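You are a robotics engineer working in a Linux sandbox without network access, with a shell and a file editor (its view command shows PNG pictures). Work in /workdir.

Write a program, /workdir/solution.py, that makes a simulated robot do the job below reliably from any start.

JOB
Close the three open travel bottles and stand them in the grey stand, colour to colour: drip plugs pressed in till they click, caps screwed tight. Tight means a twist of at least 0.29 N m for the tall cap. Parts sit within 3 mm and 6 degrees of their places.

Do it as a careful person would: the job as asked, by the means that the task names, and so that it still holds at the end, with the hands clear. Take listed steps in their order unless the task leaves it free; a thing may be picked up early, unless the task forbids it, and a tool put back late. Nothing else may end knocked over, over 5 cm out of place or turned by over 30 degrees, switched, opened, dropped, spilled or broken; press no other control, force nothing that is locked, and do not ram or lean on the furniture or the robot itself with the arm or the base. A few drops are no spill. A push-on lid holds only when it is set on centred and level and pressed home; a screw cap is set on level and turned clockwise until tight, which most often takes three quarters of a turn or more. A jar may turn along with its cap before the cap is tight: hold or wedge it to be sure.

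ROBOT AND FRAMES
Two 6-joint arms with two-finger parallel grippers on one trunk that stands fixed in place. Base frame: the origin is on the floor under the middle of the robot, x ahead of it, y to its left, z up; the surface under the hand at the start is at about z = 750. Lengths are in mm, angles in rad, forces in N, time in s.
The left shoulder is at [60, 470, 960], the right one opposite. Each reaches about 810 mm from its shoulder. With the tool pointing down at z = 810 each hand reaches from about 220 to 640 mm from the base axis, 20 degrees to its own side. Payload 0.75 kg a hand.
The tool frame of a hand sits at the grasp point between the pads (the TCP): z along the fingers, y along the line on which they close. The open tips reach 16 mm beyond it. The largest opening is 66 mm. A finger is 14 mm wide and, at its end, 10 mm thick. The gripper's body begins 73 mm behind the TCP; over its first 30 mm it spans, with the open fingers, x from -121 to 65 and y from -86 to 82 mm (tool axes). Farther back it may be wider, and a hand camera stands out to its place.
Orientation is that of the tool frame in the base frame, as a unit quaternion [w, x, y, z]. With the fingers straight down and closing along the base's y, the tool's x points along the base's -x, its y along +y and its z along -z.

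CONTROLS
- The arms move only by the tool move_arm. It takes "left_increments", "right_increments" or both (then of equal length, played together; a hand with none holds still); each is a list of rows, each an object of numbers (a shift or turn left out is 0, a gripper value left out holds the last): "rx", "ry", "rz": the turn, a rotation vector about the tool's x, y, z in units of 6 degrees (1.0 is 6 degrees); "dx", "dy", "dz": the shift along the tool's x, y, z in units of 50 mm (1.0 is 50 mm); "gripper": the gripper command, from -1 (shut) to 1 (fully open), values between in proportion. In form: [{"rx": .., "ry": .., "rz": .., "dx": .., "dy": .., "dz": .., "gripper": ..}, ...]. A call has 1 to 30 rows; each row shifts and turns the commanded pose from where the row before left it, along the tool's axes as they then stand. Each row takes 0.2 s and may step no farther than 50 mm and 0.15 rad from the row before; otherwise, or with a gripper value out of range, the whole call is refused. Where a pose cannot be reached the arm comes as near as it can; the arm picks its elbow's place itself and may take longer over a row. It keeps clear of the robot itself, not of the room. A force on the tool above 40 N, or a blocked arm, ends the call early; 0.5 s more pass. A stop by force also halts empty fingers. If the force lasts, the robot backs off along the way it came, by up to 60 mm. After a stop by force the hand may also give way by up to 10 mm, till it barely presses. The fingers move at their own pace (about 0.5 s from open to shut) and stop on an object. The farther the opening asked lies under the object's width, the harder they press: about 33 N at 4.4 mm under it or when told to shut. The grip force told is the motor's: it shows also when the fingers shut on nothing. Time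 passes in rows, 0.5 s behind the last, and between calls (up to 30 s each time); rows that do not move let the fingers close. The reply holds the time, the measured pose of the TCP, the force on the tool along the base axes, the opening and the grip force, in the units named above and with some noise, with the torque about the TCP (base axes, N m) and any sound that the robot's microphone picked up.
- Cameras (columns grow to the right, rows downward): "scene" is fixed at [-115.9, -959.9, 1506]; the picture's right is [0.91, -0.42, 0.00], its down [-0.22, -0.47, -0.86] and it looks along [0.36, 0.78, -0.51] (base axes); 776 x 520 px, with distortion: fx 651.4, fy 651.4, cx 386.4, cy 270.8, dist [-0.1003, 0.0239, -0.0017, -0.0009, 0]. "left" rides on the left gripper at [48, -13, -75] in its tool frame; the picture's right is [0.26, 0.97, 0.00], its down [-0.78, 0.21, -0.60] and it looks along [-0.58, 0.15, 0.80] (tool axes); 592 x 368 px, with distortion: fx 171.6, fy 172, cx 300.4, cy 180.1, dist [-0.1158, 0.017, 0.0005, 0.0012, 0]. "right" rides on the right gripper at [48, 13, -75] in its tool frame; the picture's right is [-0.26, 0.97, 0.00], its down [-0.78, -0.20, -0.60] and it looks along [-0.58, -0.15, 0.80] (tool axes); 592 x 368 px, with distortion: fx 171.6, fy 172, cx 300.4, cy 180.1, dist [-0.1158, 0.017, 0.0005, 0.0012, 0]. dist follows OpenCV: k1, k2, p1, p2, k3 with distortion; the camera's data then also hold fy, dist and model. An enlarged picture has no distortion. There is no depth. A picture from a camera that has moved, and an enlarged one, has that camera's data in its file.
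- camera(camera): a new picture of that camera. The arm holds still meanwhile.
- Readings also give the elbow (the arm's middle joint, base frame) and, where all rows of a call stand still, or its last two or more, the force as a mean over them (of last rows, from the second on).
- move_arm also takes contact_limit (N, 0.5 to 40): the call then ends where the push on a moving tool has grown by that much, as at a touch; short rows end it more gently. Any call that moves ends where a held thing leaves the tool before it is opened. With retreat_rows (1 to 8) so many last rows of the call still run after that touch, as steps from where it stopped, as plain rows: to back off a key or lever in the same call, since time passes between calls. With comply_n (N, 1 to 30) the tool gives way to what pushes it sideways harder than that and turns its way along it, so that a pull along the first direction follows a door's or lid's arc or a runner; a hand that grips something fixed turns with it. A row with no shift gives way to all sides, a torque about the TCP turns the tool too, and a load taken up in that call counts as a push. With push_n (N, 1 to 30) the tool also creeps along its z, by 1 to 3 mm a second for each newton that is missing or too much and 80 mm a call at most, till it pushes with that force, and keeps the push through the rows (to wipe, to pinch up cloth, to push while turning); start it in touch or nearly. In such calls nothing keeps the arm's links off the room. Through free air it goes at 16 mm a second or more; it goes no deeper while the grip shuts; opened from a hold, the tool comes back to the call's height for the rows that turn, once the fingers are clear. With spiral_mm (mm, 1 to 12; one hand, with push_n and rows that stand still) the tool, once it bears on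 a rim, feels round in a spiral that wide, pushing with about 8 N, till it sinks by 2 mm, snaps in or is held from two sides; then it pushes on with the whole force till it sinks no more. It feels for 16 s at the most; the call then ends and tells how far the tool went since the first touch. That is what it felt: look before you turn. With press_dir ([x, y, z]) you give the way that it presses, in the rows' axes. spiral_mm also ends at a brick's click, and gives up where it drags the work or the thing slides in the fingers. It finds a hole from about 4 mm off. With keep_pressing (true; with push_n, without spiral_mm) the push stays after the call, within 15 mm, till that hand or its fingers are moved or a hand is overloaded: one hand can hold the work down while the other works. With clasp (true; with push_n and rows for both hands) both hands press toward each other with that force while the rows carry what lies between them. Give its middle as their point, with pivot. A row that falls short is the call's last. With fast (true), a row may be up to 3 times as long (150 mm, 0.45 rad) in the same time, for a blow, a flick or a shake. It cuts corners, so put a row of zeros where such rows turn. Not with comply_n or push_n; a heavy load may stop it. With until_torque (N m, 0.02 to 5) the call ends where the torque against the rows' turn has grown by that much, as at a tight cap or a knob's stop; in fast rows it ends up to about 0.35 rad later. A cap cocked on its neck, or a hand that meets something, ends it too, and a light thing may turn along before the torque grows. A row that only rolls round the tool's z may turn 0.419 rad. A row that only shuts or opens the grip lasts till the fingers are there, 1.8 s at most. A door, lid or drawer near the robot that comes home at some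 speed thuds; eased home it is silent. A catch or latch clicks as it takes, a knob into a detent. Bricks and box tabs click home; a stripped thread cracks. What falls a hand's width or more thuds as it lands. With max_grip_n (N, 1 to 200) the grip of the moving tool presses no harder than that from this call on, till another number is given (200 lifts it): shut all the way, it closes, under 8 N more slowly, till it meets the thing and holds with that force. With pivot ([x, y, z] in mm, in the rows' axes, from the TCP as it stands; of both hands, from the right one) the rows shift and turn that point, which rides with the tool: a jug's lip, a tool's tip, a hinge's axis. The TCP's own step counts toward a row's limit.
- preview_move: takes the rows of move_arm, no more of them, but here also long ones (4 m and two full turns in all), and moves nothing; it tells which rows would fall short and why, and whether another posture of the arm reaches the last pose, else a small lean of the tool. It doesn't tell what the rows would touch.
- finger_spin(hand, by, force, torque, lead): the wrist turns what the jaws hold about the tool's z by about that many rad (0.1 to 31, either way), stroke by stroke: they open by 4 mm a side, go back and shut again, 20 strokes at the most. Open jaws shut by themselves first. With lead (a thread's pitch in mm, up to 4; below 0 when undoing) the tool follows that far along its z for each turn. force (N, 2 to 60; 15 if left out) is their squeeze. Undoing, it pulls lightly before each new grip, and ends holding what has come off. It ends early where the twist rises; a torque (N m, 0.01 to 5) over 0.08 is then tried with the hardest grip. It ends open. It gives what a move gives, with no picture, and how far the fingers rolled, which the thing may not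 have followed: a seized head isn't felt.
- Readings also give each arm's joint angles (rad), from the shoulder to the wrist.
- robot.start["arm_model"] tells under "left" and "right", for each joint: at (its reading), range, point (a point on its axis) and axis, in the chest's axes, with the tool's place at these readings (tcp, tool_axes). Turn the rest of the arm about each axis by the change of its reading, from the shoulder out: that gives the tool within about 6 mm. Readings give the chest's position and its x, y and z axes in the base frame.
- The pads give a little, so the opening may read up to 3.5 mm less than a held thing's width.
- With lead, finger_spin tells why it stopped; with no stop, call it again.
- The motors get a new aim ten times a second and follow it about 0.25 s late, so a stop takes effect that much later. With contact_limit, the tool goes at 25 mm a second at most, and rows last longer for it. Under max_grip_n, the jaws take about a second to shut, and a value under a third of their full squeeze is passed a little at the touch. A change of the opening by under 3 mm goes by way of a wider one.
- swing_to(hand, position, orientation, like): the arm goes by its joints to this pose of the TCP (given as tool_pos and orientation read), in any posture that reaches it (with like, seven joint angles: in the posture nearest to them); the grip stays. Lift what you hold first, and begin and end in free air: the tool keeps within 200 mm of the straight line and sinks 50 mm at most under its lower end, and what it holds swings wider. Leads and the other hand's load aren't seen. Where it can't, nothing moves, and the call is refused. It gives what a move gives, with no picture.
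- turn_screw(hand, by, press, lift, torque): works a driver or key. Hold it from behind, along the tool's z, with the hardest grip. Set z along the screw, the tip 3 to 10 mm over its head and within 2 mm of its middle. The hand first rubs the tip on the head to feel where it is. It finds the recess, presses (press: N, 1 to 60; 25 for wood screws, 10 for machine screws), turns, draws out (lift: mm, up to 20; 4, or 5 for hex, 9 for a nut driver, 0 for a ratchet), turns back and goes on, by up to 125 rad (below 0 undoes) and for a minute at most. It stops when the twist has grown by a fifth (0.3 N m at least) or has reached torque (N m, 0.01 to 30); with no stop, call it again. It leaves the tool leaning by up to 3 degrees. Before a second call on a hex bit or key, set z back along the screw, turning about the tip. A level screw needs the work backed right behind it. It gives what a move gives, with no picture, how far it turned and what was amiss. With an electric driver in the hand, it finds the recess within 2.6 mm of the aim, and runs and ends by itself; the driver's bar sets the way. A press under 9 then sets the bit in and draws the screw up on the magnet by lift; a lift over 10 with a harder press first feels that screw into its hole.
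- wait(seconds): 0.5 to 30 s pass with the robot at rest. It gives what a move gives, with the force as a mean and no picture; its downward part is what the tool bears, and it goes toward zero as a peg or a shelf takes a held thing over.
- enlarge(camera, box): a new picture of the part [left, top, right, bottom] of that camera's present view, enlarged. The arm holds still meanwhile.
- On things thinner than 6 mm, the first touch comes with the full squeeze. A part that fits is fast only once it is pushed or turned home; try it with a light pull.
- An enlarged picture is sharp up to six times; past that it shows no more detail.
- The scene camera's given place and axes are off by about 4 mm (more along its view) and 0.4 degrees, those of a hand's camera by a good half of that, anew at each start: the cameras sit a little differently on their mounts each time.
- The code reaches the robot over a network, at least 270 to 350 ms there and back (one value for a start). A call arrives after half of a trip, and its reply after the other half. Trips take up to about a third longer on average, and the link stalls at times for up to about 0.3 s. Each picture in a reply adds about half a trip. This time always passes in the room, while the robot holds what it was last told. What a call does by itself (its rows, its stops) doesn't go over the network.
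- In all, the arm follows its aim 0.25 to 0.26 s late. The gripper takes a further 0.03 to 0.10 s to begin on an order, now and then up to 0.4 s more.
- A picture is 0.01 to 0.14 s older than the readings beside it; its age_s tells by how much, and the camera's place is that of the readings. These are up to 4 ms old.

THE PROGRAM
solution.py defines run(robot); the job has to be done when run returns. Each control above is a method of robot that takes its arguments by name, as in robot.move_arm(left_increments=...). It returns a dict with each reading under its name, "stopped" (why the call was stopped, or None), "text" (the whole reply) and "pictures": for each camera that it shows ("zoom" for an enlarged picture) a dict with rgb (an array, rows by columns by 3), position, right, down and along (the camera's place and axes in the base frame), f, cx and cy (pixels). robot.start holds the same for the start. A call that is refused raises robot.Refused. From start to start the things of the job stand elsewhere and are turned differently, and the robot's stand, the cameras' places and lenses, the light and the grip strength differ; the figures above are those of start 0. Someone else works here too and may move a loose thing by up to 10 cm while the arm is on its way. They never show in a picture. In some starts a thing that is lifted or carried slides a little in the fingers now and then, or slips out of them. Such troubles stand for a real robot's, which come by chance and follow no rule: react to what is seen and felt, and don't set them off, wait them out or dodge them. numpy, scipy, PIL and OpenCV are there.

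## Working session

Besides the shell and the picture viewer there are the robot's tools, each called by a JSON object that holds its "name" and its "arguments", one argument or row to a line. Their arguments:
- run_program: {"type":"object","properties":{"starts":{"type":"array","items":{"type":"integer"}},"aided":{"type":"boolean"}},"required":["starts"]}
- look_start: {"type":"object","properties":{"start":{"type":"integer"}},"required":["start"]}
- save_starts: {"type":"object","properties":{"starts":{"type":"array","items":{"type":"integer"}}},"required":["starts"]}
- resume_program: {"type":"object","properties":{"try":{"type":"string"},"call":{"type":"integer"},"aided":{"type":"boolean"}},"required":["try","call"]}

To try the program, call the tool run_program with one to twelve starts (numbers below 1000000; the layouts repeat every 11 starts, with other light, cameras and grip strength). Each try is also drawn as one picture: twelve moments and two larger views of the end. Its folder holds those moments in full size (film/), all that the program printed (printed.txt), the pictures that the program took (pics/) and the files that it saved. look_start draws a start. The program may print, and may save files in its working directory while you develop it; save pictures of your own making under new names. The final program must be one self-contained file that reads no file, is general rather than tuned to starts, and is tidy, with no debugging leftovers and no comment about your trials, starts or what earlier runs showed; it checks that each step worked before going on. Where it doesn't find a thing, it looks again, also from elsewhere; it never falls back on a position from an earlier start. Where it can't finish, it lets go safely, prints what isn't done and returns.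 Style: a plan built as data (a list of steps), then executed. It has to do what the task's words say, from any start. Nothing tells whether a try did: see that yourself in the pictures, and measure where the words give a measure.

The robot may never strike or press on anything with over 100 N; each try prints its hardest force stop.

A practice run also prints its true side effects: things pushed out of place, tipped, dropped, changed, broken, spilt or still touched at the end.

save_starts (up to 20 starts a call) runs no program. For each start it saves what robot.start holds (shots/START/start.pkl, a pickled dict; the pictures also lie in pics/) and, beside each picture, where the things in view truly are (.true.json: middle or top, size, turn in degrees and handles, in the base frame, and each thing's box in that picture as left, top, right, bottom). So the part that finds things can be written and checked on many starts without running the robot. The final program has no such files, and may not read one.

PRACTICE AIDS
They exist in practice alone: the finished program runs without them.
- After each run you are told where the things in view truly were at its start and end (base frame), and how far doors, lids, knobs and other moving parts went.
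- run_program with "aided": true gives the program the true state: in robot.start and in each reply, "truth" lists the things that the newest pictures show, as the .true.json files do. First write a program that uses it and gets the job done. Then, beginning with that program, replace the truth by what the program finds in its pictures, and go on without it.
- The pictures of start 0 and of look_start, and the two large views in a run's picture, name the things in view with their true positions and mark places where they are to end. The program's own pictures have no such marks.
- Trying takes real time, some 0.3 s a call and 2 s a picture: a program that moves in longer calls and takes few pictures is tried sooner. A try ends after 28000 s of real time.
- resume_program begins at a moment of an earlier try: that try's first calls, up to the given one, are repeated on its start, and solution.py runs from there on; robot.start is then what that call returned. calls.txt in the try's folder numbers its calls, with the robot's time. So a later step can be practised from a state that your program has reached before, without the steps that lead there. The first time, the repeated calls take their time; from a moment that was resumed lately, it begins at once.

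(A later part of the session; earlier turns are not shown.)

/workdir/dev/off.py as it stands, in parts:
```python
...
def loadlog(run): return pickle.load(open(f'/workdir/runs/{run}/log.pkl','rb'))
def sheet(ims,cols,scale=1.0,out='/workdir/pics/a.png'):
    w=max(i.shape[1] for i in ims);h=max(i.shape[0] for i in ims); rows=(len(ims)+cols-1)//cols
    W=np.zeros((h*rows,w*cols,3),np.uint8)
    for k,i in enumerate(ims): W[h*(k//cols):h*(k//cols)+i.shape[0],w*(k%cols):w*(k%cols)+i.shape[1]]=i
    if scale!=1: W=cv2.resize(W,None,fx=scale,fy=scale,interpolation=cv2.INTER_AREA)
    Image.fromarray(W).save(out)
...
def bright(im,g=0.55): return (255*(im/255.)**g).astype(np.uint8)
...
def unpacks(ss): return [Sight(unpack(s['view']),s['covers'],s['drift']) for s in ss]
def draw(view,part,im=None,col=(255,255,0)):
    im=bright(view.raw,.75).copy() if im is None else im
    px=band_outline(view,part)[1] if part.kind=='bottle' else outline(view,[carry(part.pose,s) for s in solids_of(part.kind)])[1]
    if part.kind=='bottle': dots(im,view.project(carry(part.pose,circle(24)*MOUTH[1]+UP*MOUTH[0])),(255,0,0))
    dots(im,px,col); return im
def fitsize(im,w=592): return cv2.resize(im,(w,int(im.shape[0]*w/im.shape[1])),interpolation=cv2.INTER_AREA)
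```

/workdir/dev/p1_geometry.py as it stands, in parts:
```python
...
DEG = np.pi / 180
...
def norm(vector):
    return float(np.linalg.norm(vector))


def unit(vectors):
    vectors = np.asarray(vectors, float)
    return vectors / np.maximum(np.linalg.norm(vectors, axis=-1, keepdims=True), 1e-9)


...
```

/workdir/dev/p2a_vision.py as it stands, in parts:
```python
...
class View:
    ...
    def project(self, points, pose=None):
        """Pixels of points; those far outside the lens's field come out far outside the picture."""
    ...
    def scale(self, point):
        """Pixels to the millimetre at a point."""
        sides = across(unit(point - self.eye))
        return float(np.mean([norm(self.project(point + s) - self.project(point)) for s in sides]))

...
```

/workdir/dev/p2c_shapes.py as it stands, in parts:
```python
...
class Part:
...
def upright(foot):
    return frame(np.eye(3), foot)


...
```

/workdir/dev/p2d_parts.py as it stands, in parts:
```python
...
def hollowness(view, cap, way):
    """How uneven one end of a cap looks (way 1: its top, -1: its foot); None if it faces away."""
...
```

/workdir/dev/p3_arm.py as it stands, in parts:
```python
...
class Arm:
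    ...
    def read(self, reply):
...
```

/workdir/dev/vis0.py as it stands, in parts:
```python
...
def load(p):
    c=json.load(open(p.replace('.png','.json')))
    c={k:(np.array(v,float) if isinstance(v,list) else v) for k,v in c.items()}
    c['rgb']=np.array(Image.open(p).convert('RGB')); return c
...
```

```bash
cd /workdir/dev; cat x_common.py x3.py b1.py; ls /workdir/runs /workdir/runs/010_start0 | head -60
```

```text
import pickle, time
np.set_printoptions(suppress=True,precision=1,linewidth=200)
LOG=[]
def keep(tag,view,**kw):
    LOG.append(dict(tag=tag,rgb=np.clip(view.raw,0,255).astype(np.uint8),focal=view.focal,middle=view.middle,dist=view.dist,told=view.told,pose=view.pose,tool=view.tool,**kw))
def save(): pickle.dump(LOG,open('log.pkl','wb'))
_init=View.__init__
def _vi(self,picture):
    _init(self,picture); self.raw=picture['rgb']; self.serial=None
View.__init__=_vi
def jmove(arm,q,opening=None):
    d=q-arm.joints; n=int(max(abs(d).max()/0.12,norm(gap(arm.pose,arm.true.pose(q))[:3])/40))+2
    s=np.arange(1,n+1)/n; s=s-np.sin(2*np.pi*s)/(2*np.pi)*0.2
    if not arm.follow([arm.joints+d*k for k in s],opening): print('stopped',arm.reply['stopped'])
def park(arm):
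    jmove(arm,arm.solve(frame(hand_axes(0),arm.true.shoulder*[1,1,0]+[290,0,1030])))
def show(arm,tag,target=None):
    state(arm,tag); r=arm.reply; extra={k:v for k,v in r.items() if k not in START_KEYS and 'allow' not in k and k!='truth'}
    print(tag,arm.side[0],'t',r['time'],'p',arm.pose[:3,3],'' if target is None else f'err {gap(target,arm.pose)[:3]} {gap(target,arm.pose)[3:]/DEG}','F',arm.force,'M',r[arm.side+'_moment'],'w',arm.width,r[arm.side+'_gripper_force'],r['stopped'] or '')
def truth(reply,name): return [t for t in reply.get('truth',[]) if t['name']==name]
def setup(robot,sides=SIDES):
    global START_KEYS
    START_KEYS=set(robot.start)
    arms={s:Arm(robot,s) for s in SIDES}
    for a in arms.values(): park(a)
    r=robot.camera(camera='scene'); scene=View(r['pictures']['scene'])
    t=truth(r,'bottle stand')+truth(robot.start,'bottle stand')
    stand=Stand(np.array(t[0]['centre'][:2]+[STAND_Z]) if t else np.array([448,-61,STAND_Z]),np.pi/2)
    pts=[stand.hole(c) for c in COLOURS]
    for s in sides:
        a=arms[s]; a.grip(40); v=a.look(carry(a.pose,[[0,-30,16],[0,30,16],[0,0,-15]]),8); ms=fit_fingers(v,a.width); a.ms=ms; print('fingers',ms); a.grip(66)
        D=a.distance_to(stand.centre); h=a.heading_to(stand.centre)
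        for out,side,z,lean,roll in ((0,0,1000,0,0),(20,0,930,0,-60),(20,0,930,0,60),(-60,100,950,0,30),(-60,-100,950,0,-30),(-50,0,925,40,0),(-130,0,950,65,0),(-30,0,950,35,160)):
            rad=min(D+out,530+200*np.sin(lean*DEG)); hh=h+side/rad
            p=a.true.shoulder+rad*level(hh); p[2]=z
            q=a.true.solve(frame(hand_axes(hh,lean*DEG,roll*DEG*a.true.sign),p))
            if q is None: print('no ik',out,lean,roll); continue
            jmove(a,q); v=a.look(pts,45 if len(a.sightings)<2 else 32)
            ok=a.sight_stand(v,stand); keep('cal'+s,v,ok=ok,joints=v.joints)
            if ok: e=a.calibrate(ms)
        print(s,len(a.sightings),'res',e.std(0),'zero',a.true.zero*1000,'mount',gap(a.told_mount,a.mount)[:3])
        if s!=sides[-1]: park(a)
    return arms,stand,scene

def near(reply,name,p):
    ts=[t for t in reply.get('truth',[]) if name in t['name']]
    return min(ts,key=lambda t:norm(np.array(t['centre'])-p)) if ts else None
def brief(t): return None if t is None else (t['centre'],'yaw',t['yaw'],'tilt',t['tilt'])
_tp=take_picture
class Spy:
    def __init__(s,r): s.r=r; s.last=None; s.start=r.start; s.Refused=r.Refused; s.n=0
    def __getattr__(s,k):
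        f=getattr(s.r,k)
        def g(**kw):
            s.n+=1; s.last=f(**kw)
            if k in('camera','enlarge'): s.pic=s.last
            return s.last
        return g
def peek(arm,name,p,tag,margin=30):
    v=arm.look([p],margin); t=near(arm.robot.pic,name,p); keep(tag,v,truth=arm.robot.pic.get('truth'),w=arm.width); return t
def speek(robot,scene,names,p,tag,margin=70):
    v=take_picture(robot,'scene',scene,[p],margin); keep(tag,v,truth=robot.pic.get('truth'))
    print('  ',tag,[brief(near(robot.pic,n,p)) for n in names])
def down(arm,p,roll=0,lean=0): return frame(hand_axes(arm.heading_to(p),lean*DEG,roll*DEG),p)
def fine(arm,pose,tag,speed=60,opening=None):
    arm.go(pose,speed,opening); e=gap(pose,arm.pose)[:3]; arm.settle(pose); print('   first',e,end=' '); show(arm,tag,pose)

_rd=Arm.read
STATES=[]
def _read(self,reply):
    _rd(self,reply)
    if hasattr(self,'aim'): STATES.append([self,reply['time'],self.joints.copy(),None,self.force,self.moment,self.way.copy(),self.width])
    odd={k:v for k,v in reply.items() if k not in globals().get('START_KEYS',reply) and not any(w in k for w in('allow','truth','mean force'))}
    if odd: print('   >>',reply['time'],odd)
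Arm.read=_read
def state(a,tag): LOG.append(dict(tag='state',what=tag,side=a.side,joints=a.joints.copy(),aim=a.aim.copy(),force=a.force,moment=a.moment,way=a.way.copy(),J=a.told.jacobian(a.joints),lead=a.lead(a.joints,0*a.way)))
def grasp(h,bite,lean,flip=0,x=TIP_X):
    R=hand_axes(0,lean*DEG,np.pi*flip); return frame(R,UP*h-R@[x,0,TIP_Z-bite])
def run(robot):
    robot=Spy(robot)
    try: body(robot)
    finally: save()
def find(a,name,p):
    for k in range(3):
        v=a.look(); t=near(robot_pic(a),name,p); b=np.array(t['centre'],float)
        if norm(b-p)<3: return b
        p=b; print('moved',b); a.send([{}]*3)
    return b
def robot_pic(a): return a.robot.pic
def body(robot):
    arms,stand,scene=setup(robot,('left','right'))
    a=arms['right']; H=arms['left']; A=np.array
    room=Room(stand); M=Mover(arms,room)
    P=lambda k,c,p:room.parts.setdefault((k,c),Part(k,c,upright(A(p,float))))
    P('bottle','blue',[399,142,750]);P('bottle','green',[546,-169,756]);pb=P('bottle','pink',[437,-260,756]);pp=P('plug','pink',[458,-42,756]);pc=P('cap','pink',[313,-300,756]);P('plug','green',[330,-152,756]);P('cap','green',[455,64,756])
    def at(foot,g): return frame(rot_z(a.heading_to(foot)),foot)@g
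    def pick(part,name,g,opening):
        for k in range(3):
            M.travel(a,a.solve(shifted(at(part.foot,g),UP*50)),opening); b=find(a,name,part.middle); moved=norm(b-part.middle)>3; part.pose=upright(b-UP*(part.length/2-0.4*(part.kind!='bottle')))
            if not moved: break
        fine(a,at(part.foot,g),'at'); a.grip(0); show(a,'shut'); del room.parts[part.kind,part.colour]; a.load=Part(part.kind,part.colour,inverse(a.pose)@part.pose)
        a.go(shifted(a.pose,UP*45),80)
    def drop(part,foot,opening):
        a.grip(opening); a.load=None; part.pose=upright(foot); room.parts[part.kind,part.colour]=part; a.go(shifted(a.pose,UP*45),80)
    g=grasp(56,8,0); pick(pb,'banded',g,52); foot=stand.hole('pink')-UP*20
    M.travel(a,a.solve(at(foot+UP*35,g))); fine(a,at(foot+UP*24,g),'over'); a.go(at(foot-UP,g),30); show(a,'in'); drop(pb,foot,52)
    b=find(a,'banded',pb.middle); foot=b-UP*46; pb.pose=upright(foot); print('bottle',b)
    g=grasp(10.7+4*.94+5.2*.34,4,20); pick(pp,'plug',g,28); seat=foot+UP*83.8
    M.travel(a,a.solve(at(seat+UP*25,g))); t=peek(a,'plug',seat+UP*36,'heldplug',25); off=(A(t['centre'])-carry(a.pose,a.load.middle))*[1,1,0]; print('off',off); seat=seat-off*.7
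    fine(a,at(seat+UP*11,g),'over'); a.go(at(seat,g),20); show(a,'seat',at(seat,g))
    for dz in (3,6,9,12,16,20,25,30,36):
        a.follow([a.solve(at(seat-UP*dz-level(a.heading_to(seat))*max(dz-4,0)*.28,g))]*2); show(a,f'dz{dz}',at(seat,g))
        if 'click' in a.reply['text']: break
    t=peek(a,'plug',seat+UP*10,'press',25); print('   ',brief(t),brief(near(robot.pic,'banded',seat)))
    a.follow([a.solve(at(seat,g))]*2); show(a,'eased',at(seat,g)); drop(pp,seat,28); t=peek(a,'plug',seat+UP*10,'plugged',25); print('   ',brief(t))
    g=grasp(23,7,0,0,0); pick(pc,'cap',g,46); seat=foot+UP*81
    M.travel(a,a.solve(at(seat+UP*35,g))); fine(a,at(seat+UP*27,g),'over'); a.go(at(seat-UP*2,g),25); show(a,'seat',at(seat,g)); a.follow([a.solve(at(seat+UP*1,g))]); drop(pc,seat,46)
    t=peek(a,'cap',seat+UP*16,'capped',30); print('   ',brief(t),brief(near(robot.pic,'banded',seat)))
    M.travel(a,a.solve(frame(hand_axes(.5),[350,-300,960])))
    print('MARK',robot.n)
    hp=frame(rot_z(-60*DEG),foot)@grasp(42,13,74)
    M.travel(H,H.solve(shifted(hp,UP*30-level(-60*DEG)*45)),50); H.go(shifted(hp,UP*6-level(-60*DEG)*20)); fine(H,hp,'hold'); t=peek(H,'banded',foot+UP*50,'hold',40); H.grip(0); show(H,'holding',hp); peek(H,'banded',foot+UP*70,'holding',50)
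    print(brief(near(robot.pic,'banded',seat)))
    w=lambda az,dz=0:frame(rot_z(az*DEG),seat+UP*dz)@grasp(23,7,20,0,0)
    M.travel(a,a.solve(w(160,40)),44)
    done=False
    for stroke in range(9):
        if stroke: a.follow([a.solve(w(az,1)) for az in range(88,161,6)])
        fine(a,w(160,1),'start'); a.grip(0); show(a,'shut')
        for az in range(150,79,-10):
            a.follow([a.solve(w(az+5,-3)),a.solve(w(az,-3))]); state(a,'turn'); state(H,'turnH')
            if a.reply['stopped']: print(a.reply['stopped'])
            H.read(a.reply)
            print('    az',az,'lag',round(gap(w(az),a.pose)[5]/DEG,1),'z',round(gap(w(az),a.pose)[2],1),'M',a.moment[2],'MH',H.moment[2],'F',a.force,a.width)
            if a.moment[2]>.25 or 'crack' in a.reply['text']:
                t=peek(a,'cap',seat+UP*16,'turn',30); print('     ',brief(t),brief(near(robot.pic,'banded',seat)))
        t=peek(a,'cap',seat+UP*16,'turn',30); print('stroke',stroke,brief(t),brief(near(robot.pic,'banded',seat)))
        a.follow([a.joints]); a.grip(44)
        if a.moment[2]>.25 and stroke>6: break
    speek(robot,scene,['cap'],seat,'both',200)
    a.go(w(85,50)); H.grip(50); H.go(shifted(hp,UP*30-level(-60*DEG)*45))
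exec(open('off.py').read())
class Fake: pass
r=Fake(); r.start=pickle.load(open('../shots/0/start.pkl','rb')); arms={s:Arm(r,s) for s in SIDES}
print(len(Hand('left',46).skin))
def grasp(h,bite,lean,flip,x=TIP_X):
    R=hand_axes(0,lean,np.pi*flip); return frame(R,UP*h-R@[x,0,TIP_Z-bite])
for c in ((348,-11),(398,-111),(398,-61),(448,-111),(398,89),(398,139),(448,-61),(398,-11),(398,39)):
  st=Stand(np.array([*c,STAND_Z]),np.pi/2)
  for col in COLOURS:
    out=[]
    for full in (1,0):
      best=(-99,)
      for w,h in (SIDES,SIDES[::-1]):
        room=Room(st); W,H=arms[w],arms[h]
        for k in COLOURS:
            if full or k==col or H.distance_to(st.hole(k))>H.distance_to(st.hole(col)):
                f=st.hole(k)-UP*20; room.parts['b'+k]=Part('bottle',k,upright(f)); room.parts['c'+k]=Part('cap',k,upright(f+UP*81))
        f=st.hole(col)-UP*20; hs=[]; ws=[]
        for hd in range(-70,71,10):
            for lean,hh in ((66,36),(70,36),(74,42)):
                p=frame(rot_z(hd*DEG),f)@grasp(hh,13,lean*DEG,0); q=H.true.solve(p)
                if q is None or abs(q[4])<0.2 and abs(q[3])>.5: continue
                cl=room.clearance(carry(p,Hand(h,46).skin))
                if cl>3: hs.append((hd,lean,p,cl))
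        for lean in (0,10,20,30):
            for flip in (0,1) if lean else (0,):
                for az in range(-180,180,20):
                    ps=[frame(rot_z((az+d)*DEG),f+UP*81)@grasp(23,7,lean*DEG,flip,0) for d in(-40,-20,0,20,40)]
                    qs=[W.true.solve(p,0.35) for p in ps]
                    if any(q is None for q in qs) or abs(np.diff(qs,axis=0)).max()>1: continue
                    pts=np.concatenate([carry(p,Hand(w,40).skin) for p in ps]); cl=room.clearance(pts)
                    if cl>3: ws.append((lean,flip,az,pts))
        for hd,hl,p,cl in hs:
            for lean,flip,az,pts in ws:
                d=Hand(h,35).distance(p,pts[pts[:,2]<990]).min(); sc=min(d,18)-lean*.2
                if sc>best[0]: best=(sc,w[0],'hold',hd,hl,round(cl),'work',lean,flip,az,'gap',round(d))
      out.append(best[1:])
    print(c,col,*out,flush=True)
/workdir/runs:
002_start0
003_start0
004_start1
004_start16
004_start2
004_start9
005_start4
005_start7
006_start4
006_start7
007_start2
007_start5
008_start1
009_start12
010_start0
010_start7

/workdir/runs/010_start0:
calls.txt
film
film.png
log.pkl
pics
printed.txt
solution.py
```

View /workdir/start0/pics/000_scene.png

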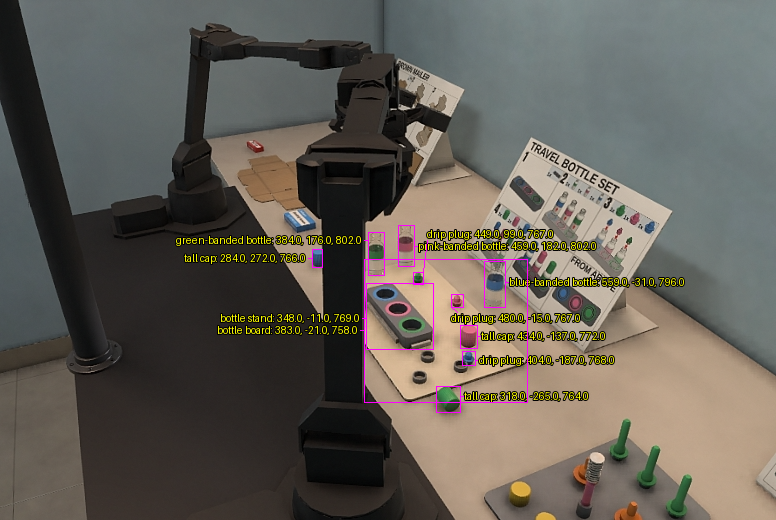

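```bash
cd /workdir/dev; cat > c1.py <<'E'
import json,glob,numpy as np
for s in range(11):
    seen={}
    for f in glob.glob(f'../shots/{s}/pics/*.true.json')+glob.glob(f'../shots/{s+11}/pics/*.true.json'):
        d=json.load(open(f)); d=d if isinstance(d,list) else d.get('things',d)
        for t in d:
            if any(k in t['name'] for k in('bottle','plug','cap')):
                seen[(t['name'],tuple(t['centre']))]=t
    print(s,'; '.join(f"{k[0][:6]} {[int(x) for x in k[1]]} t{t['tilt']:.0f} y{t['yaw']:.0f}" for k,t in sorted(seen.items())))
print(t)
E
python3 c1.py
```

```text
0 blue-b [559, -31, 796] t0 y63; bottle [383, -21, 758] t0 y-90; bottle [378, -545, 812] t0 y-90; bottle [712, -42, 883] t0 y-90; bottle [348, -11, 769] t0 y-90; drip p [404, -187, 768] t6 y160; drip p [449, 99, 767] t0 y-168; drip p [480, -15, 767] t0 y162; green- [384, 176, 802] t0 y137; pink-b [459, 182, 802] t0 y126; tall c [284, 272, 766] t0 y-178; tall c [318, -265, 764] t90 y-2; tall c [434, -137, 772] t0 y139; washed [311, -485, 767] t0 y-90
1 blue-b [399, 142, 796] t0 y174; bottle [433, -121, 758] t0 y-90; bottle [398, -111, 769] t0 y-90; drip p [330, -152, 767] t0 y-41; drip p [447, -361, 759] t117 y-141; drip p [447, -360, 759] t117 y-141; drip p [458, -42, 767] t0 y66; green- [546, -169, 802] t0 y-29; pink-b [437, -260, 802] t0 y-65; tall c [313, -300, 772] t0 y130; tall c [455, 64, 772] t0 y-22; tall c [589, -53, 766] t0 y-98
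2 blue-b [423, 88, 802] t0 y103; bottle [433, -71, 758] t0 y-90; bottle [398, -61, 769] t0 y-90; drip p [411, -359, 761] t0 y-115; drip p [412, -359, 761] t0 y-115; drip p [498, -182, 767] t0 y104; drip p [638, -265, 761] t0 y-88; green- [585, -69, 796] t0 y155; green- [585, -68, 796] t0 y155; pink-b [513, 137, 802] t0 y-147; tall c [295, -86, 770] t15 y-10; tall c [459, -116, 772] t0 y-99; tall c [586, 31, 766] t0 y61; washed [361, -535, 767] t0 y-90
3 blue-b [598, 108, 796] t0 y38; bottle [433, -71, 758] t0 y-90; bottle [398, -61, 769] t0 y-90; drip p [278, -130, 759] t117 y-119; drip p [332, -307, 759] t117 y-172; drip p [467, -188, 767] t0 y-25; green- [520, 33, 802] t0 y36; pink-b [451, 97, 802] t0 y-117; tall c [297, -17, 770] t17 y-76; tall c [513, -30, 772] t0 y-148; tall c [583, -206, 766] t0 y97; washed [361, -535, 767] t0 y-90
4 blue-b [439, 163, 796] t0 y-116; bottle [483, -121, 758] t0 y-90; bottle [448, -111, 769] t0 y-90; drip p [526, -396, 761] t0 y-110; drip p [559, -194, 767] t0 y75; drip p [625, 8, 761] t0 y39; green- [596, 128, 796] t0 y-35; pink-b [644, -90, 796] t0 y123; tall c [325, -109, 764] t90 y-80; tall c [326, 14, 764] t90 y82; tall c [362, 115, 766] t0 y-76
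5 blue-b [327, 251, 802] t0 y-156; bottle [433, 79, 758] t0 y-90; bottle [428, -445, 812] t0 y-90; bottle [775, 190, 883] t0 y-94; bottle [398, 89, 769] t0 y-90; drip p [328, -25, 767] t0 y60; drip p [330, 129, 767] t0 y-94; drip p [458, 4, 767] t0 y-23; green- [339, 349, 796] t0 y-149; pink-b [615, 145, 796] t0 y13; tall c [495, -72, 772] t0 y55; tall c [501, 97, 772] t0 y65; tall c [594, 40, 764] t89 y88; washed [361, -385, 767] t0 y-90
6 blue-b [626, 81, 796] t0 y8; bottle [433, 129, 758] t0 y-90; bottle [428, -395, 812] t0 y-90; bottle [398, 139, 769] t0 y-90; drip p [284, 259, 761] t0 y180; drip p [550, 123, 767] t0 y137; drip p [568, -9, 764] t25 y-61; green- [460, 298, 802] t0 y115; pink-b [524, 276, 802] t0 y-111; tall c [290, 81, 766] t0 y-6; tall c [486, -132, 766] t0 y108; tall c [539, -149, 766] t0 y-18; washed [361, -455, 767] t0 y-90; washed [361, -395, 767] t0 y-90; washed [361, -335, 767] t0 y-90
7 blue-b [463, -363, 796] t0 y142; bottle [483, -71, 758] t0 y-90; bottle [478, -595, 812] t0 y-90; bottle [448, -61, 769] t0 y-90; drip p [332, 14, 759] t117 y-156; drip p [507, -18, 767] t0 y-176; drip p [619, 93, 764] t25 y50; green- [365, 83, 802] t0 y87; pink-b [646, 8, 796] t0 y-3; tall c [425, -302, 766] t0 y98; tall c [589, -220, 772] t0 y177; tall c [633, -85, 766] t0 y8; washed [411, -595, 767] t0 y-90; washed [411, -535, 767] t0 y-90
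8 blue-b [496, 173, 802] t0 y-158; bottle [433, -21, 758] t0 y-90; bottle [754, -125, 883] t0 y-81; bottle [398, -11, 769] t0 y-90; drip p [312, -137, 767] t0 y0; drip p [517, -296, 761] t0 y75; drip p [519, -75, 767] t0 y125; green- [331, 263, 796] t0 y8; green- [331, 264, 796] t0 y8; pink-b [587, -118, 796] t0 y1; tall c [314, -184, 772] t0 y-105; tall c [324, -4, 772] t0 y-61; tall c [536, 61, 772] t0 y56; washed [361, -485, 767] t0 y-90
9 blue-b [577, 123, 796] t0 y-132; bottle [433, 29, 758] t0 y-90; bottle [428, -495, 812] t0 y-90; bottle [398, 39, 769] t0 y-90; drip p [344, -207, 759] t117 y9; drip p [518, 66, 767] t0 y-14; drip p [604, -2, 761] t0 y-81; green- [544, 270, 796] t0 y147; pink-b [362, 310, 796] t0 y-84; tall c [468, 82, 772] t0 y12; tall c [479, -269, 766] t0 y164; tall c [618, -183, 766] t0 y50; washed [361, -495, 767] t0 y-90; washed [361, -435, 767] t0 y-90
10 blue-b [593, -108, 796] t0 y-132; bottle [433, 129, 758] t0 y-90; bottle [428, -395, 812] t0 y-90; bottle [398, 139, 769] t0 y-90; drip p [414, -110, 759] t117 y-34; drip p [498, -103, 759] t117 y-17; drip p [518, 175, 767] t0 y97; green- [540, 77, 802] t0 y129; pink-b [535, 229, 802] t0 y144; tall c [316, 29, 772] t0 y-57; tall c [463, 21, 772] t0 y98; tall c [465, 94, 772] t0 y67; washed [361, -395, 767] t0 y-90; washed [361, -335, 767] t0 y-90
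{'name': 'peg board', 'centre': [453.0, -395.0, 764.0], 'size': [184.0, 270.0, 28.0], 'yaw': -90.0, 'tilt': 0, 'foot_top_z': [750.0, 778.0], 'box': [-50, -27, 92, 131]}
```

```bash
cd /workdir/runs/010_start0; cat printed.txt | head -70 | cut -c1-220; tail -5 calls.txt
```

```text
stand Stand(centre=array([349.3,  -4.6, 782. ]), heading=np.float64(1.5734325516108745))
left t 67.5 n 10 zero [  0.5   5.3 -11.2 -18.9  25.8  27. ] base [ 3.   5.4 -2.  -3.9  3.7 -3.1] mount [-1.1 -0.2  2. ] err [0.3 0.2 0.2 0.3 0.3 0.3 0.2 0.3 0.9 0.4]
right t 136.8 n 10 zero [ 0.5  2.5 -2.  -0.7 -0.5  1.4] base [ 2.9  5.6 -1.3 -2.7 -1.5  2.9] mount [-0.5  0.9  0.1] err [0.8 0.2 0.3 0.3 0.4 0.2 0.4 0.6 0.3 0.3]
  rec [ 655.6 -124.8  804. ] 0.10 n=3 the blue bottle at [ 662.7 -124.5  799.2] tilt 18 az -156 | err [ 102.1 -100.7    3.2] tilt 0 yaw 63 0.3s
  rec [ 403.7 -179.5  765. ] 0.81 n=3 the blue plug at [ 406.8 -181.2  766. ] tilt 6 az 17 | err [ 1.1 -0.7 -2. ] tilt 6 yaw 160 1.4s
  rec [ 652.7 -166.8  804. ] 0.12 n=3 the pink bottle at [ 658.7 -167.6  797.9] tilt 13 az -142 | err [ 198.  -356.8   -4.1] tilt 0 yaw 126 0.2s
  rec [447.8 180.6 804. ] 0.81 n=3 the pink bottle at [458.5 187.9 802.5] tilt 0 az 48 | err [-1.3 -0.7  0.5] tilt 0 yaw 126 0.3s
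  rec [ 436.6 -131.4  765. ] 0.97 n=3 the pink cap at [ 437.8 -131.   769.2] tilt 0 az -178 | err [ 2.2 -0.6 -2.8] tilt 0 yaw 139 1.1s
  rec [481.3  -8.3 765. ] 0.92 n=3 the pink plug at [483.   -7.7 764.9] tilt 1 az -164 | err [ 1.7  0.5 -2.1] tilt 0 yaw 162 1.1s
  rec [ 655.8 -202.8  804. ] 0.15 n=3 the green bottle at [ 663.9 -200.   798.7] tilt 16 az -148 | err [ 278.1 -383.2   -3.3] tilt 0 yaw 137 0.4s
  rec [369.8 174.4 804. ] 0.06 n=3 the green bottle at [367.7 174.7 802.6] tilt 7 az 125 | err [-17.1  -7.7   0.6] tilt 0 yaw 137 0.3s
  rec [649.4 -70.8 804. ] 0.20 n=3 the green bottle at [653.6 -69.  798.5] tilt 10 az -136 | err [ 268.2 -252.2   -3.5] tilt 0 yaw 137 0.3s
  rec [ 310.9 -239.7  804. ] 0.03 n=3 the green bottle at [ 311.7 -241.7  796.3] tilt 4 az 168 | err [ -74.1 -424.    -5.7] tilt 0 yaw 137 0.3s
  rec [ 319.9 -260.7  765. ] 0.95 n=3 the green cap at [ 321.3 -258.9  761.7] tilt 91 az 88 | err [ 1.4 -0.2 -2.3] tilt 90 yaw -2 1.4s
  rec [448.  105.6 765. ] 0.93 n=3 the green plug at [452.4 107.4 763.4] tilt 2 az -153 | err [ 2.4  1.8 -3.6] tilt 0 yaw -168 1.8s
  rec [ 655.6 -124.8  804. ] 0.32 n=3 the blue bottle at [ 664.3 -122.3  797.4] tilt 18 az -158 | err [103.7 -98.5   1.4] tilt 0 yaw 63 0.3s
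  rec [667.2  16.2 804. ] 0.16 n=3 the blue bottle at [672.   15.7 797.9] tilt 10 az -145 | err [111.8  39.5   1.9] tilt 0 yaw 63 0.4s
  rec [282.5 276.2 765. ] 0.82 n=3 the blue cap at [284.  279.5 765.2] tilt 4 az -47 | err [-0.5  1.3 -0.8] tilt 0 yaw -178 1.5s
  rec [346.   96.4 765. ] 0.12 n=3 the blue cap at [347.1  91.9 770.1] tilt 97 az 97 | err [  62.1 -186.5    4.1] tilt 0 yaw -178 1.8s
  rec [ 655.8 -202.8  804. ] 0.18 n=3 the green bottle at [ 663.6 -203.9  799.7] tilt 15 az -157 | err [ 277.9 -387.1   -2.3] tilt 0 yaw 137 0.4s
  rec [649.4 -70.8 804. ] 0.15 n=3 the green bottle at [654.5 -67.7 798.3] tilt 11 az -136 | err [ 269.1 -250.8   -3.7] tilt 0 yaw 137 0.3s
  rec [378.8 165.5 804. ] 0.29 n=3 the green bottle at [383.8 177.6 805.6] tilt 17 az -110 | err [-1.  -4.9  3.6] tilt 0 yaw 137 0.2s
  rec [372.8 186.4 804. ] 0.10 n=3 the green bottle at [373.9 187.7 799. ] tilt 2 az 95 | err [-10.9   5.3  -3. ] tilt 0 yaw 137 0.3s
  rec [396.6 225.5 765. ] 0.10 n=3 the green bottle at [398.2 222.  765.7] tilt 86 az 157 | err [ 13.5  39.5 -36.3] tilt 0 yaw 137 0.9s
  rec [ 652.6 -127.8  804. ] 0.18 n=3 the blue bottle at [ 659.3 -131.6  803.4] tilt 14 az -176 | err [  98.7 -107.8    7.4] tilt 0 yaw 63 0.3s
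  rec [547.3 -29.1 804. ] 0.67 n=3 the blue bottle at [559.8 -24.2 796.2] tilt 6 az -164 | err [-0.5 -0.1  0.2] tilt 0 yaw 63 0.3s
  rec [267.6 246.2 804. ] 0.01 n=2 the blue bottle at [268.  246.8 796.5] tilt 5 az 61 | err [-291.6  271.7    0.5] tilt 0 yaw 63 0.2s
  rec [276.2 405.2 804. ] 0.15 n=2 the blue bottle at [276.4 405.2 796.4] tilt 2 az -131 | err [-282.8  430.1    0.4] tilt 0 yaw 63 0.2s
  rec [586.3  -5.  765. ] 0.13 n=3 the blue bottle at [579.   -2.8 768.9] tilt 87 az -36 | err [ 18.8  21.3 -27.1] tilt 0 yaw 63 1.0s
  rec [ 652.8 -205.8  804. ] 0.12 n=3 the green bottle at [ 657.8 -207.1  797.7] tilt 10 az -156 | err [ 272.  -390.3   -4.3] tilt 0 yaw 137 0.3s
  rec [372.8 171.4 804. ] 0.36 n=2 the green bottle at [383.8 182.3 802.8] tilt 19 az -150 | err [-1.  -0.1  0.8] tilt 0 yaw 137 0.2s
  rec [399.8 186.5 804. ] 0.03 n=2 the green bottle at [398.5 187.3 801.3] tilt 8 az -4 | err [13.8  4.8 -0.7] tilt 0 yaw 137 0.2s
  rec [ 649.8 -208.8  804. ] 0.11 n=3 the green bottle at [ 658.5 -207.9  797.5] tilt 8 az -155 | err [ 272.7 -391.1   -4.5] tilt 0 yaw 137 0.3s
  rec [649.4 -70.8 804. ] 0.14 n=3 the green bottle at [652.7 -69.6 799.8] tilt 10 az -135 | err [ 267.3 -252.8   -2.2] tilt 0 yaw 137 0.3s
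  rec [ 655.8 -202.8  804. ] 0.13 n=3 the green bottle at [ 663.4 -201.8  799.3] tilt 16 az -148 | err [ 277.6 -385.    -2.7] tilt 0 yaw 137 0.2s
  rec [649.4 -70.8 804. ] 0.22 n=3 the green bottle at [654.  -68.8 798.6] tilt 11 az -137 | err [ 268.6 -251.9   -3.4] tilt 0 yaw 137 0.3s
  rec [372.8 171.4 804. ] 0.39 n=3 the green bottle at [383.5 181.2 805.5] tilt 24 az -137 | err [-1.2 -1.3  3.5] tilt 0 yaw 137 0.4s
  rec [ 310.9 -239.7  804. ] 0.05 n=3 the green bottle at [ 314.7 -246.   796.4] tilt 13 az 155 | err [ -71.2 -428.2   -5.6] tilt 0 yaw 137 0.2s
  rec [420.6 237.6 765. ] 0.22 n=3 the green bottle at [422.8 237.4 767.8] tilt 88 az 159 | err [ 38.2  54.8 -34.2] tilt 0 yaw 137 0.8s
  rec [399.7 219.5 765. ] 0.38 n=3 the green bottle at [401.6 217.9 769.5] tilt 84 az 65 | err [ 16.9  35.4 -32.5] tilt 0 yaw 137 1.0s
Traceback (most recent call last):
  File "solution.py", line 1423, in run
    eyes.search(itertools.product(PROFILES,COLOURS))
    ~~~~~~~~~~~^^^^^^^^^^^^^^^^^^^^^^^^^^^^^^^^^^^^^
  File "solution.py", line 1341, in search
    raise Setback("not in sight: " + ", ".join(f"the {colour} {kind}" for kind, colour in sorted(wanted)))
<run_path>.Setback: not in sight: the green bottle
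............................................................................................................................................................................................................................
done
195 254.0 s enlarge
196 254.5 s enlarge
197 255.8 s enlarge
198 256.2 s enlarge
199 256.8 s enlarge
```

```bash
cd /workdir/dev; cat > c2.py <<'E'
exec(open('off.py').read())
L=loadlog('010_start0')
recs=[e for e in L if e['tag']=='rec' and e['colour']=='green' and e['kind']=='bottle' and norm(e['spot'][:2]-[385,182])<20]
ims=[]
for e in recs[:5]:
    ss=unpacks(e['sights']); p=Part('bottle','green',upright(np.array([385.5,182.5,756])))
    for s in ss[:3]: ims.append(fitsize(draw(s.view,p),400)[:330])
    for k in range(3-len(ss)): ims.append(np.zeros((10,10,3),np.uint8))
sheet(ims,3,0.9)
E
python3 c2.py
```

```text
(no output)
```

View /workdir/pics/a.png

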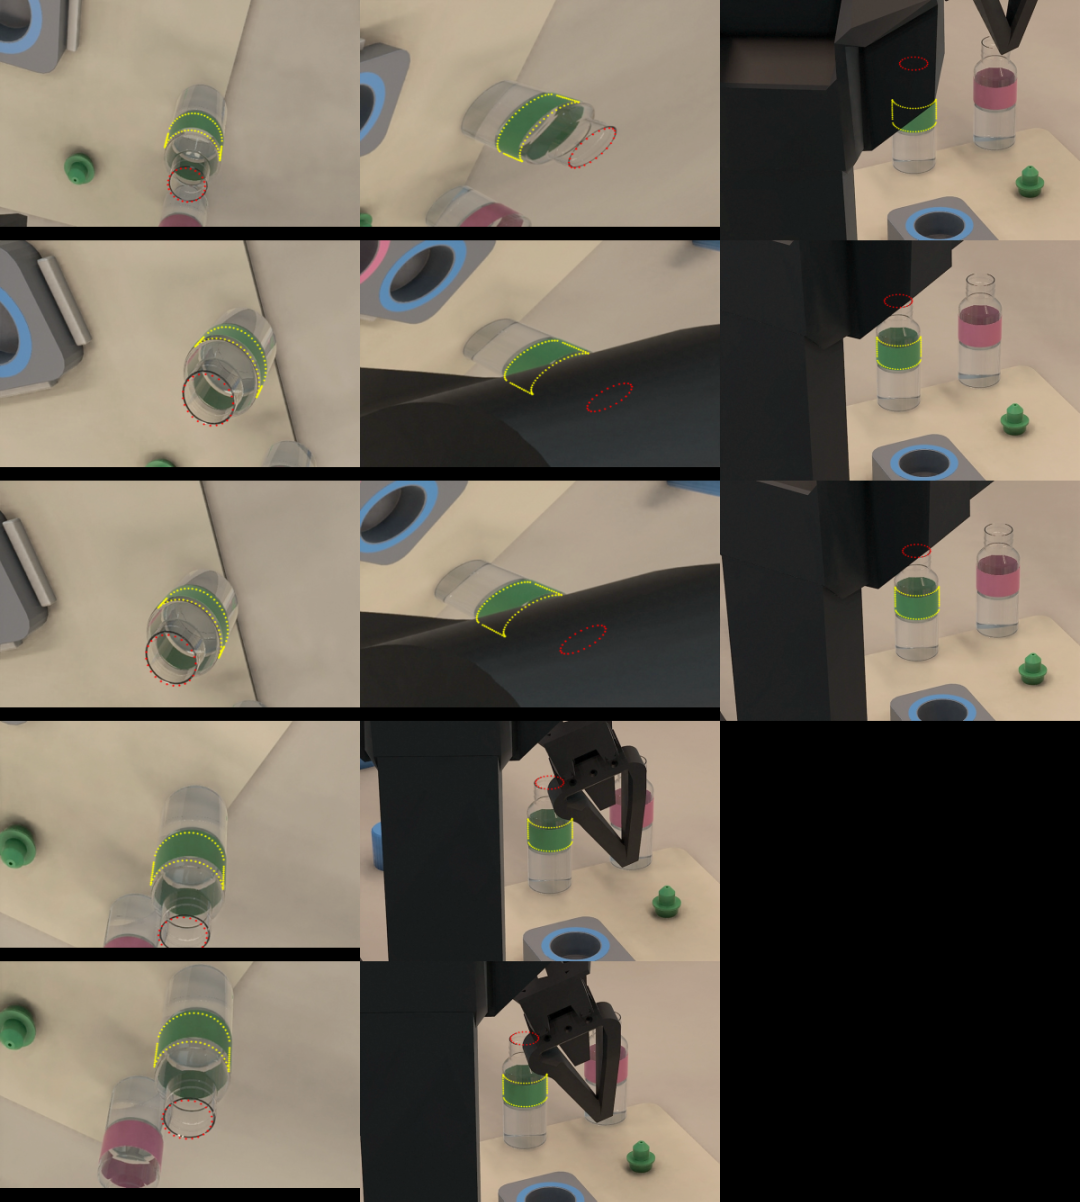

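```bash
cd /workdir/dev; time python3 b1.py; python3 - <<'E'
import pickle,numpy as np
s=pickle.load(open('../shots/0/start.pkl','rb')); print(np.round(s['arm_model']['left']['range'],2)); print([k for k in s])
E
```

```text
1012
(348, -11) blue () ()
(348, -11) pink () ()
(348, -11) green () ()
(398, -111) blue () ()
(398, -111) pink () ()
(398, -111) green () ()
(398, -61) blue () ()
(398, -61) pink () ()
(398, -61) green () ()
(448, -111) blue () ()
(448, -111) pink () ()
(448, -111) green () ()
(398, 89) blue () ()
(398, 89) pink () ()
(398, 89) green () ()
(398, 139) blue () ()
(398, 139) pink () ()
(398, 139) green () ()
(448, -61) blue () ()
(448, -61) pink () ()
(448, -61) green () ()
(398, -11) blue () ()
(398, -11) pink () ()
(398, -11) green () ()
(398, 39) blue () ()
(398, 39) pink () ()
(398, 39) green () ()
[[-3.05  3.05]
 [-1.82  1.22]
 [ 0.    0.  ]
 [ 0.03  3.11]
 [-3.05  3.05]
 [-1.83  2.2 ]
 [-3.05  3.05]]
['stopped', 'text', 'time', 'left_tool_pos', 'left_orientation', 'left_wrist_force', 'left_moment', 'left_width', 'left_gripper_force', 'left_joint angles', 'left_elbow', 'right_tool_pos', 'right_orientation', 'right_wrist_force', 'right_moment', 'right_width', 'right_gripper_force', 'right_joint angles', 'right_elbow', 'chest position', 'chest axes', 'pictures', 'arm_model']
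real	0m25.038s
user	0m25.001s
sys	0m0.168s
```

```bash
cd /workdir/dev; sed -i 's/room=Room(st); W,H/room=Room(st); room.surveyed=True; W,H/' b1.py; time python3 b1.py
```

```text
1012
(348, -11) blue ('l', 'hold', 0, 74, 6, 'work', 20, 0, -180, 'gap', 25) ('l', 'hold', 0, 74, 6, 'work', 20, 0, -180, 'gap', 25)
(348, -11) pink ('r', 'hold', 0, 74, 6, 'work', 10, 0, -180, 'gap', 15) ('l', 'hold', 50, 74, 6, 'work', 20, 0, -120, 'gap', 20)
(348, -11) green ('r', 'hold', 0, 74, 6, 'work', 20, 0, -180, 'gap', 25) ('r', 'hold', -60, 74, 6, 'work', 20, 0, 120, 'gap', 25)
(398, -111) blue ('r', 'hold', -70, 74, 6, 'work', 20, 0, 100, 'gap', 20) ('r', 'hold', -70, 74, 6, 'work', 20, 0, 100, 'gap', 20)
(398, -111) pink () ('r', 'hold', -60, 74, 6, 'work', 20, 0, 120, 'gap', 25)
(398, -111) green () ('r', 'hold', -60, 74, 6, 'work', 20, 0, 120, 'gap', 25)
(398, -61) blue ('r', 'hold', -70, 74, 6, 'work', 20, 0, 100, 'gap', 20) ('r', 'hold', -70, 74, 6, 'work', 20, 0, 100, 'gap', 20)
(398, -61) pink ('r', 'hold', 0, 74, 6, 'work', 10, 0, -180, 'gap', 15) ('r', 'hold', -60, 74, 6, 'work', 20, 0, 120, 'gap', 25)
(398, -61) green () ('r', 'hold', -60, 74, 6, 'work', 20, 0, 120, 'gap', 25)
(448, -111) blue ('r', 'hold', -70, 74, 6, 'work', 20, 0, 100, 'gap', 20) ('r', 'hold', -70, 74, 6, 'work', 20, 0, 100, 'gap', 20)
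(448, -111) pink () ('r', 'hold', -60, 74, 6, 'work', 20, 0, 120, 'gap', 25)
(448, -111) green () ('r', 'hold', -60, 74, 6, 'work', 20, 0, 120, 'gap', 25)
(398, 89) blue () ('l', 'hold', 30, 74, 6, 'work', 20, 0, -160, 'gap', 20)
(398, 89) pink () ('l', 'hold', 10, 74, 6, 'work', 20, 0, -180, 'gap', 20)
(398, 89) green ('l', 'hold', 50, 74, 6, 'work', 20, 0, -120, 'gap', 20) ('l', 'hold', 50, 74, 6, 'work', 20, 0, -120, 'gap', 20)
(398, 139) blue () ('l', 'hold', 60, 74, 6, 'work', 20, 0, -120, 'gap', 25)
(398, 139) pink () ('l', 'hold', 30, 74, 6, 'work', 20, 0, -160, 'gap', 20)
(398, 139) green ('l', 'hold', 10, 74, 6, 'work', 20, 0, -180, 'gap', 20) ('l', 'hold', 10, 74, 6, 'work', 20, 0, -180, 'gap', 20)
(448, -61) blue ('r', 'hold', -70, 70, 6, 'work', 20, 0, 80, 'gap', 5) ('r', 'hold', -70, 70, 6, 'work', 20, 0, 80, 'gap', 5)
(448, -61) pink () ('r', 'hold', -60, 74, 6, 'work', 10, 0, 120, 'gap', 15)
(448, -61) green () ('r', 'hold', -60, 74, 6, 'work', 20, 0, 120, 'gap', 25)
(398, -11) blue ('l', 'hold', 0, 74, 6, 'work', 10, 0, -180, 'gap', 15) ('l', 'hold', 30, 74, 6, 'work', 20, 0, -140, 'gap', 20)
(398, -11) pink ('r', 'hold', 0, 74, 6, 'work', 0, 0, -180, 'gap', 3) ('r', 'hold', -60, 74, 6, 'work', 10, 0, 120, 'gap', 15)
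(398, -11) green ('r', 'hold', 0, 70, 6, 'work', 10, 0, -180, 'gap', 9) ('r', 'hold', -60, 74, 6, 'work', 20, 0, 120, 'gap', 25)
(398, 39) blue () ('l', 'hold', 10, 74, 6, 'work', 20, 0, -160, 'gap', 20)
(398, 39) pink ('l', 'hold', 0, 74, 6, 'work', 10, 0, -180, 'gap', 15) ('l', 'hold', 50, 74, 6, 'work', 20, 0, -120, 'gap', 20)
(398, 39) green ('r', 'hold', 0, 74, 6, 'work', 0, 0, -180, 'gap', 3) ('r', 'hold', -60, 74, 6, 'work', 20, 0, 120, 'gap', 25)
real	3m6.239s
user	3m6.050s
sys	0m0.352s
```

```bash
cd /workdir/dev; cat > c3.py <<'E'
exec(open('off.py').read())
ims=[]
for run in ('010_start0','010_start7'):
  L=loadlog(run)
  for e in L:
    if e['tag']=='rec' and e['kind']=='cap' and e['score']>0.6:
        ss=unpacks(e['sights']); p=Part('cap',e['colour'],e['pose'])
        print(run,p,round(p.tilt/DEG),[(hollowness(s.view,p,1),hollowness(s.view,p,-1), round(float(unit(s.view.eye-p.middle)@p.axis),2)) for s in ss])
        for s in ss:
            c=s.view.project(p.middle).astype(int); r=int(28*s.view.scale(p.middle)); im=np.pad(bright(s.view.raw,.7),((r,r),(r,r),(0,0)))[c[1]:c[1]+2*r,c[0]:c[0]+2*r]
            ims.append(cv2.resize(im,(160,160)))
sheet(ims,6)
E
python3 c3.py
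```

```text
010_start0 the pink cap 0 [(0.00454600548909323, None, 0.7), (0.00439726291585527, None, 0.84), (0.05367571681340783, None, 0.6)]
010_start0 the green cap 91 [(0.11783234771868756, None, 0.71), (None, None, 0.16), (None, 0.09873253433719198, -0.65)]
010_start0 the blue cap 4 [(0.0038514999505116785, None, 1.0), (0.010422466908494979, None, 0.55), (None, None, 0.52)]
010_start7 the blue cap 1 [(0.003247429669810461, None, 0.66), (0.00366103443567795, None, 0.8), (None, None, 0.71)]
010_start7 the pink cap 1 [(0.002579025091877412, None, 0.66), (0.002325244787321501, None, 0.94), (0.00338810847986171, None, 0.72)]
010_start7 the green cap 1 [(0.0046784929007822424, None, 0.66), (0.0038663708014436624, None, 0.68), (0.00877472991600041, None, 0.73)]
```

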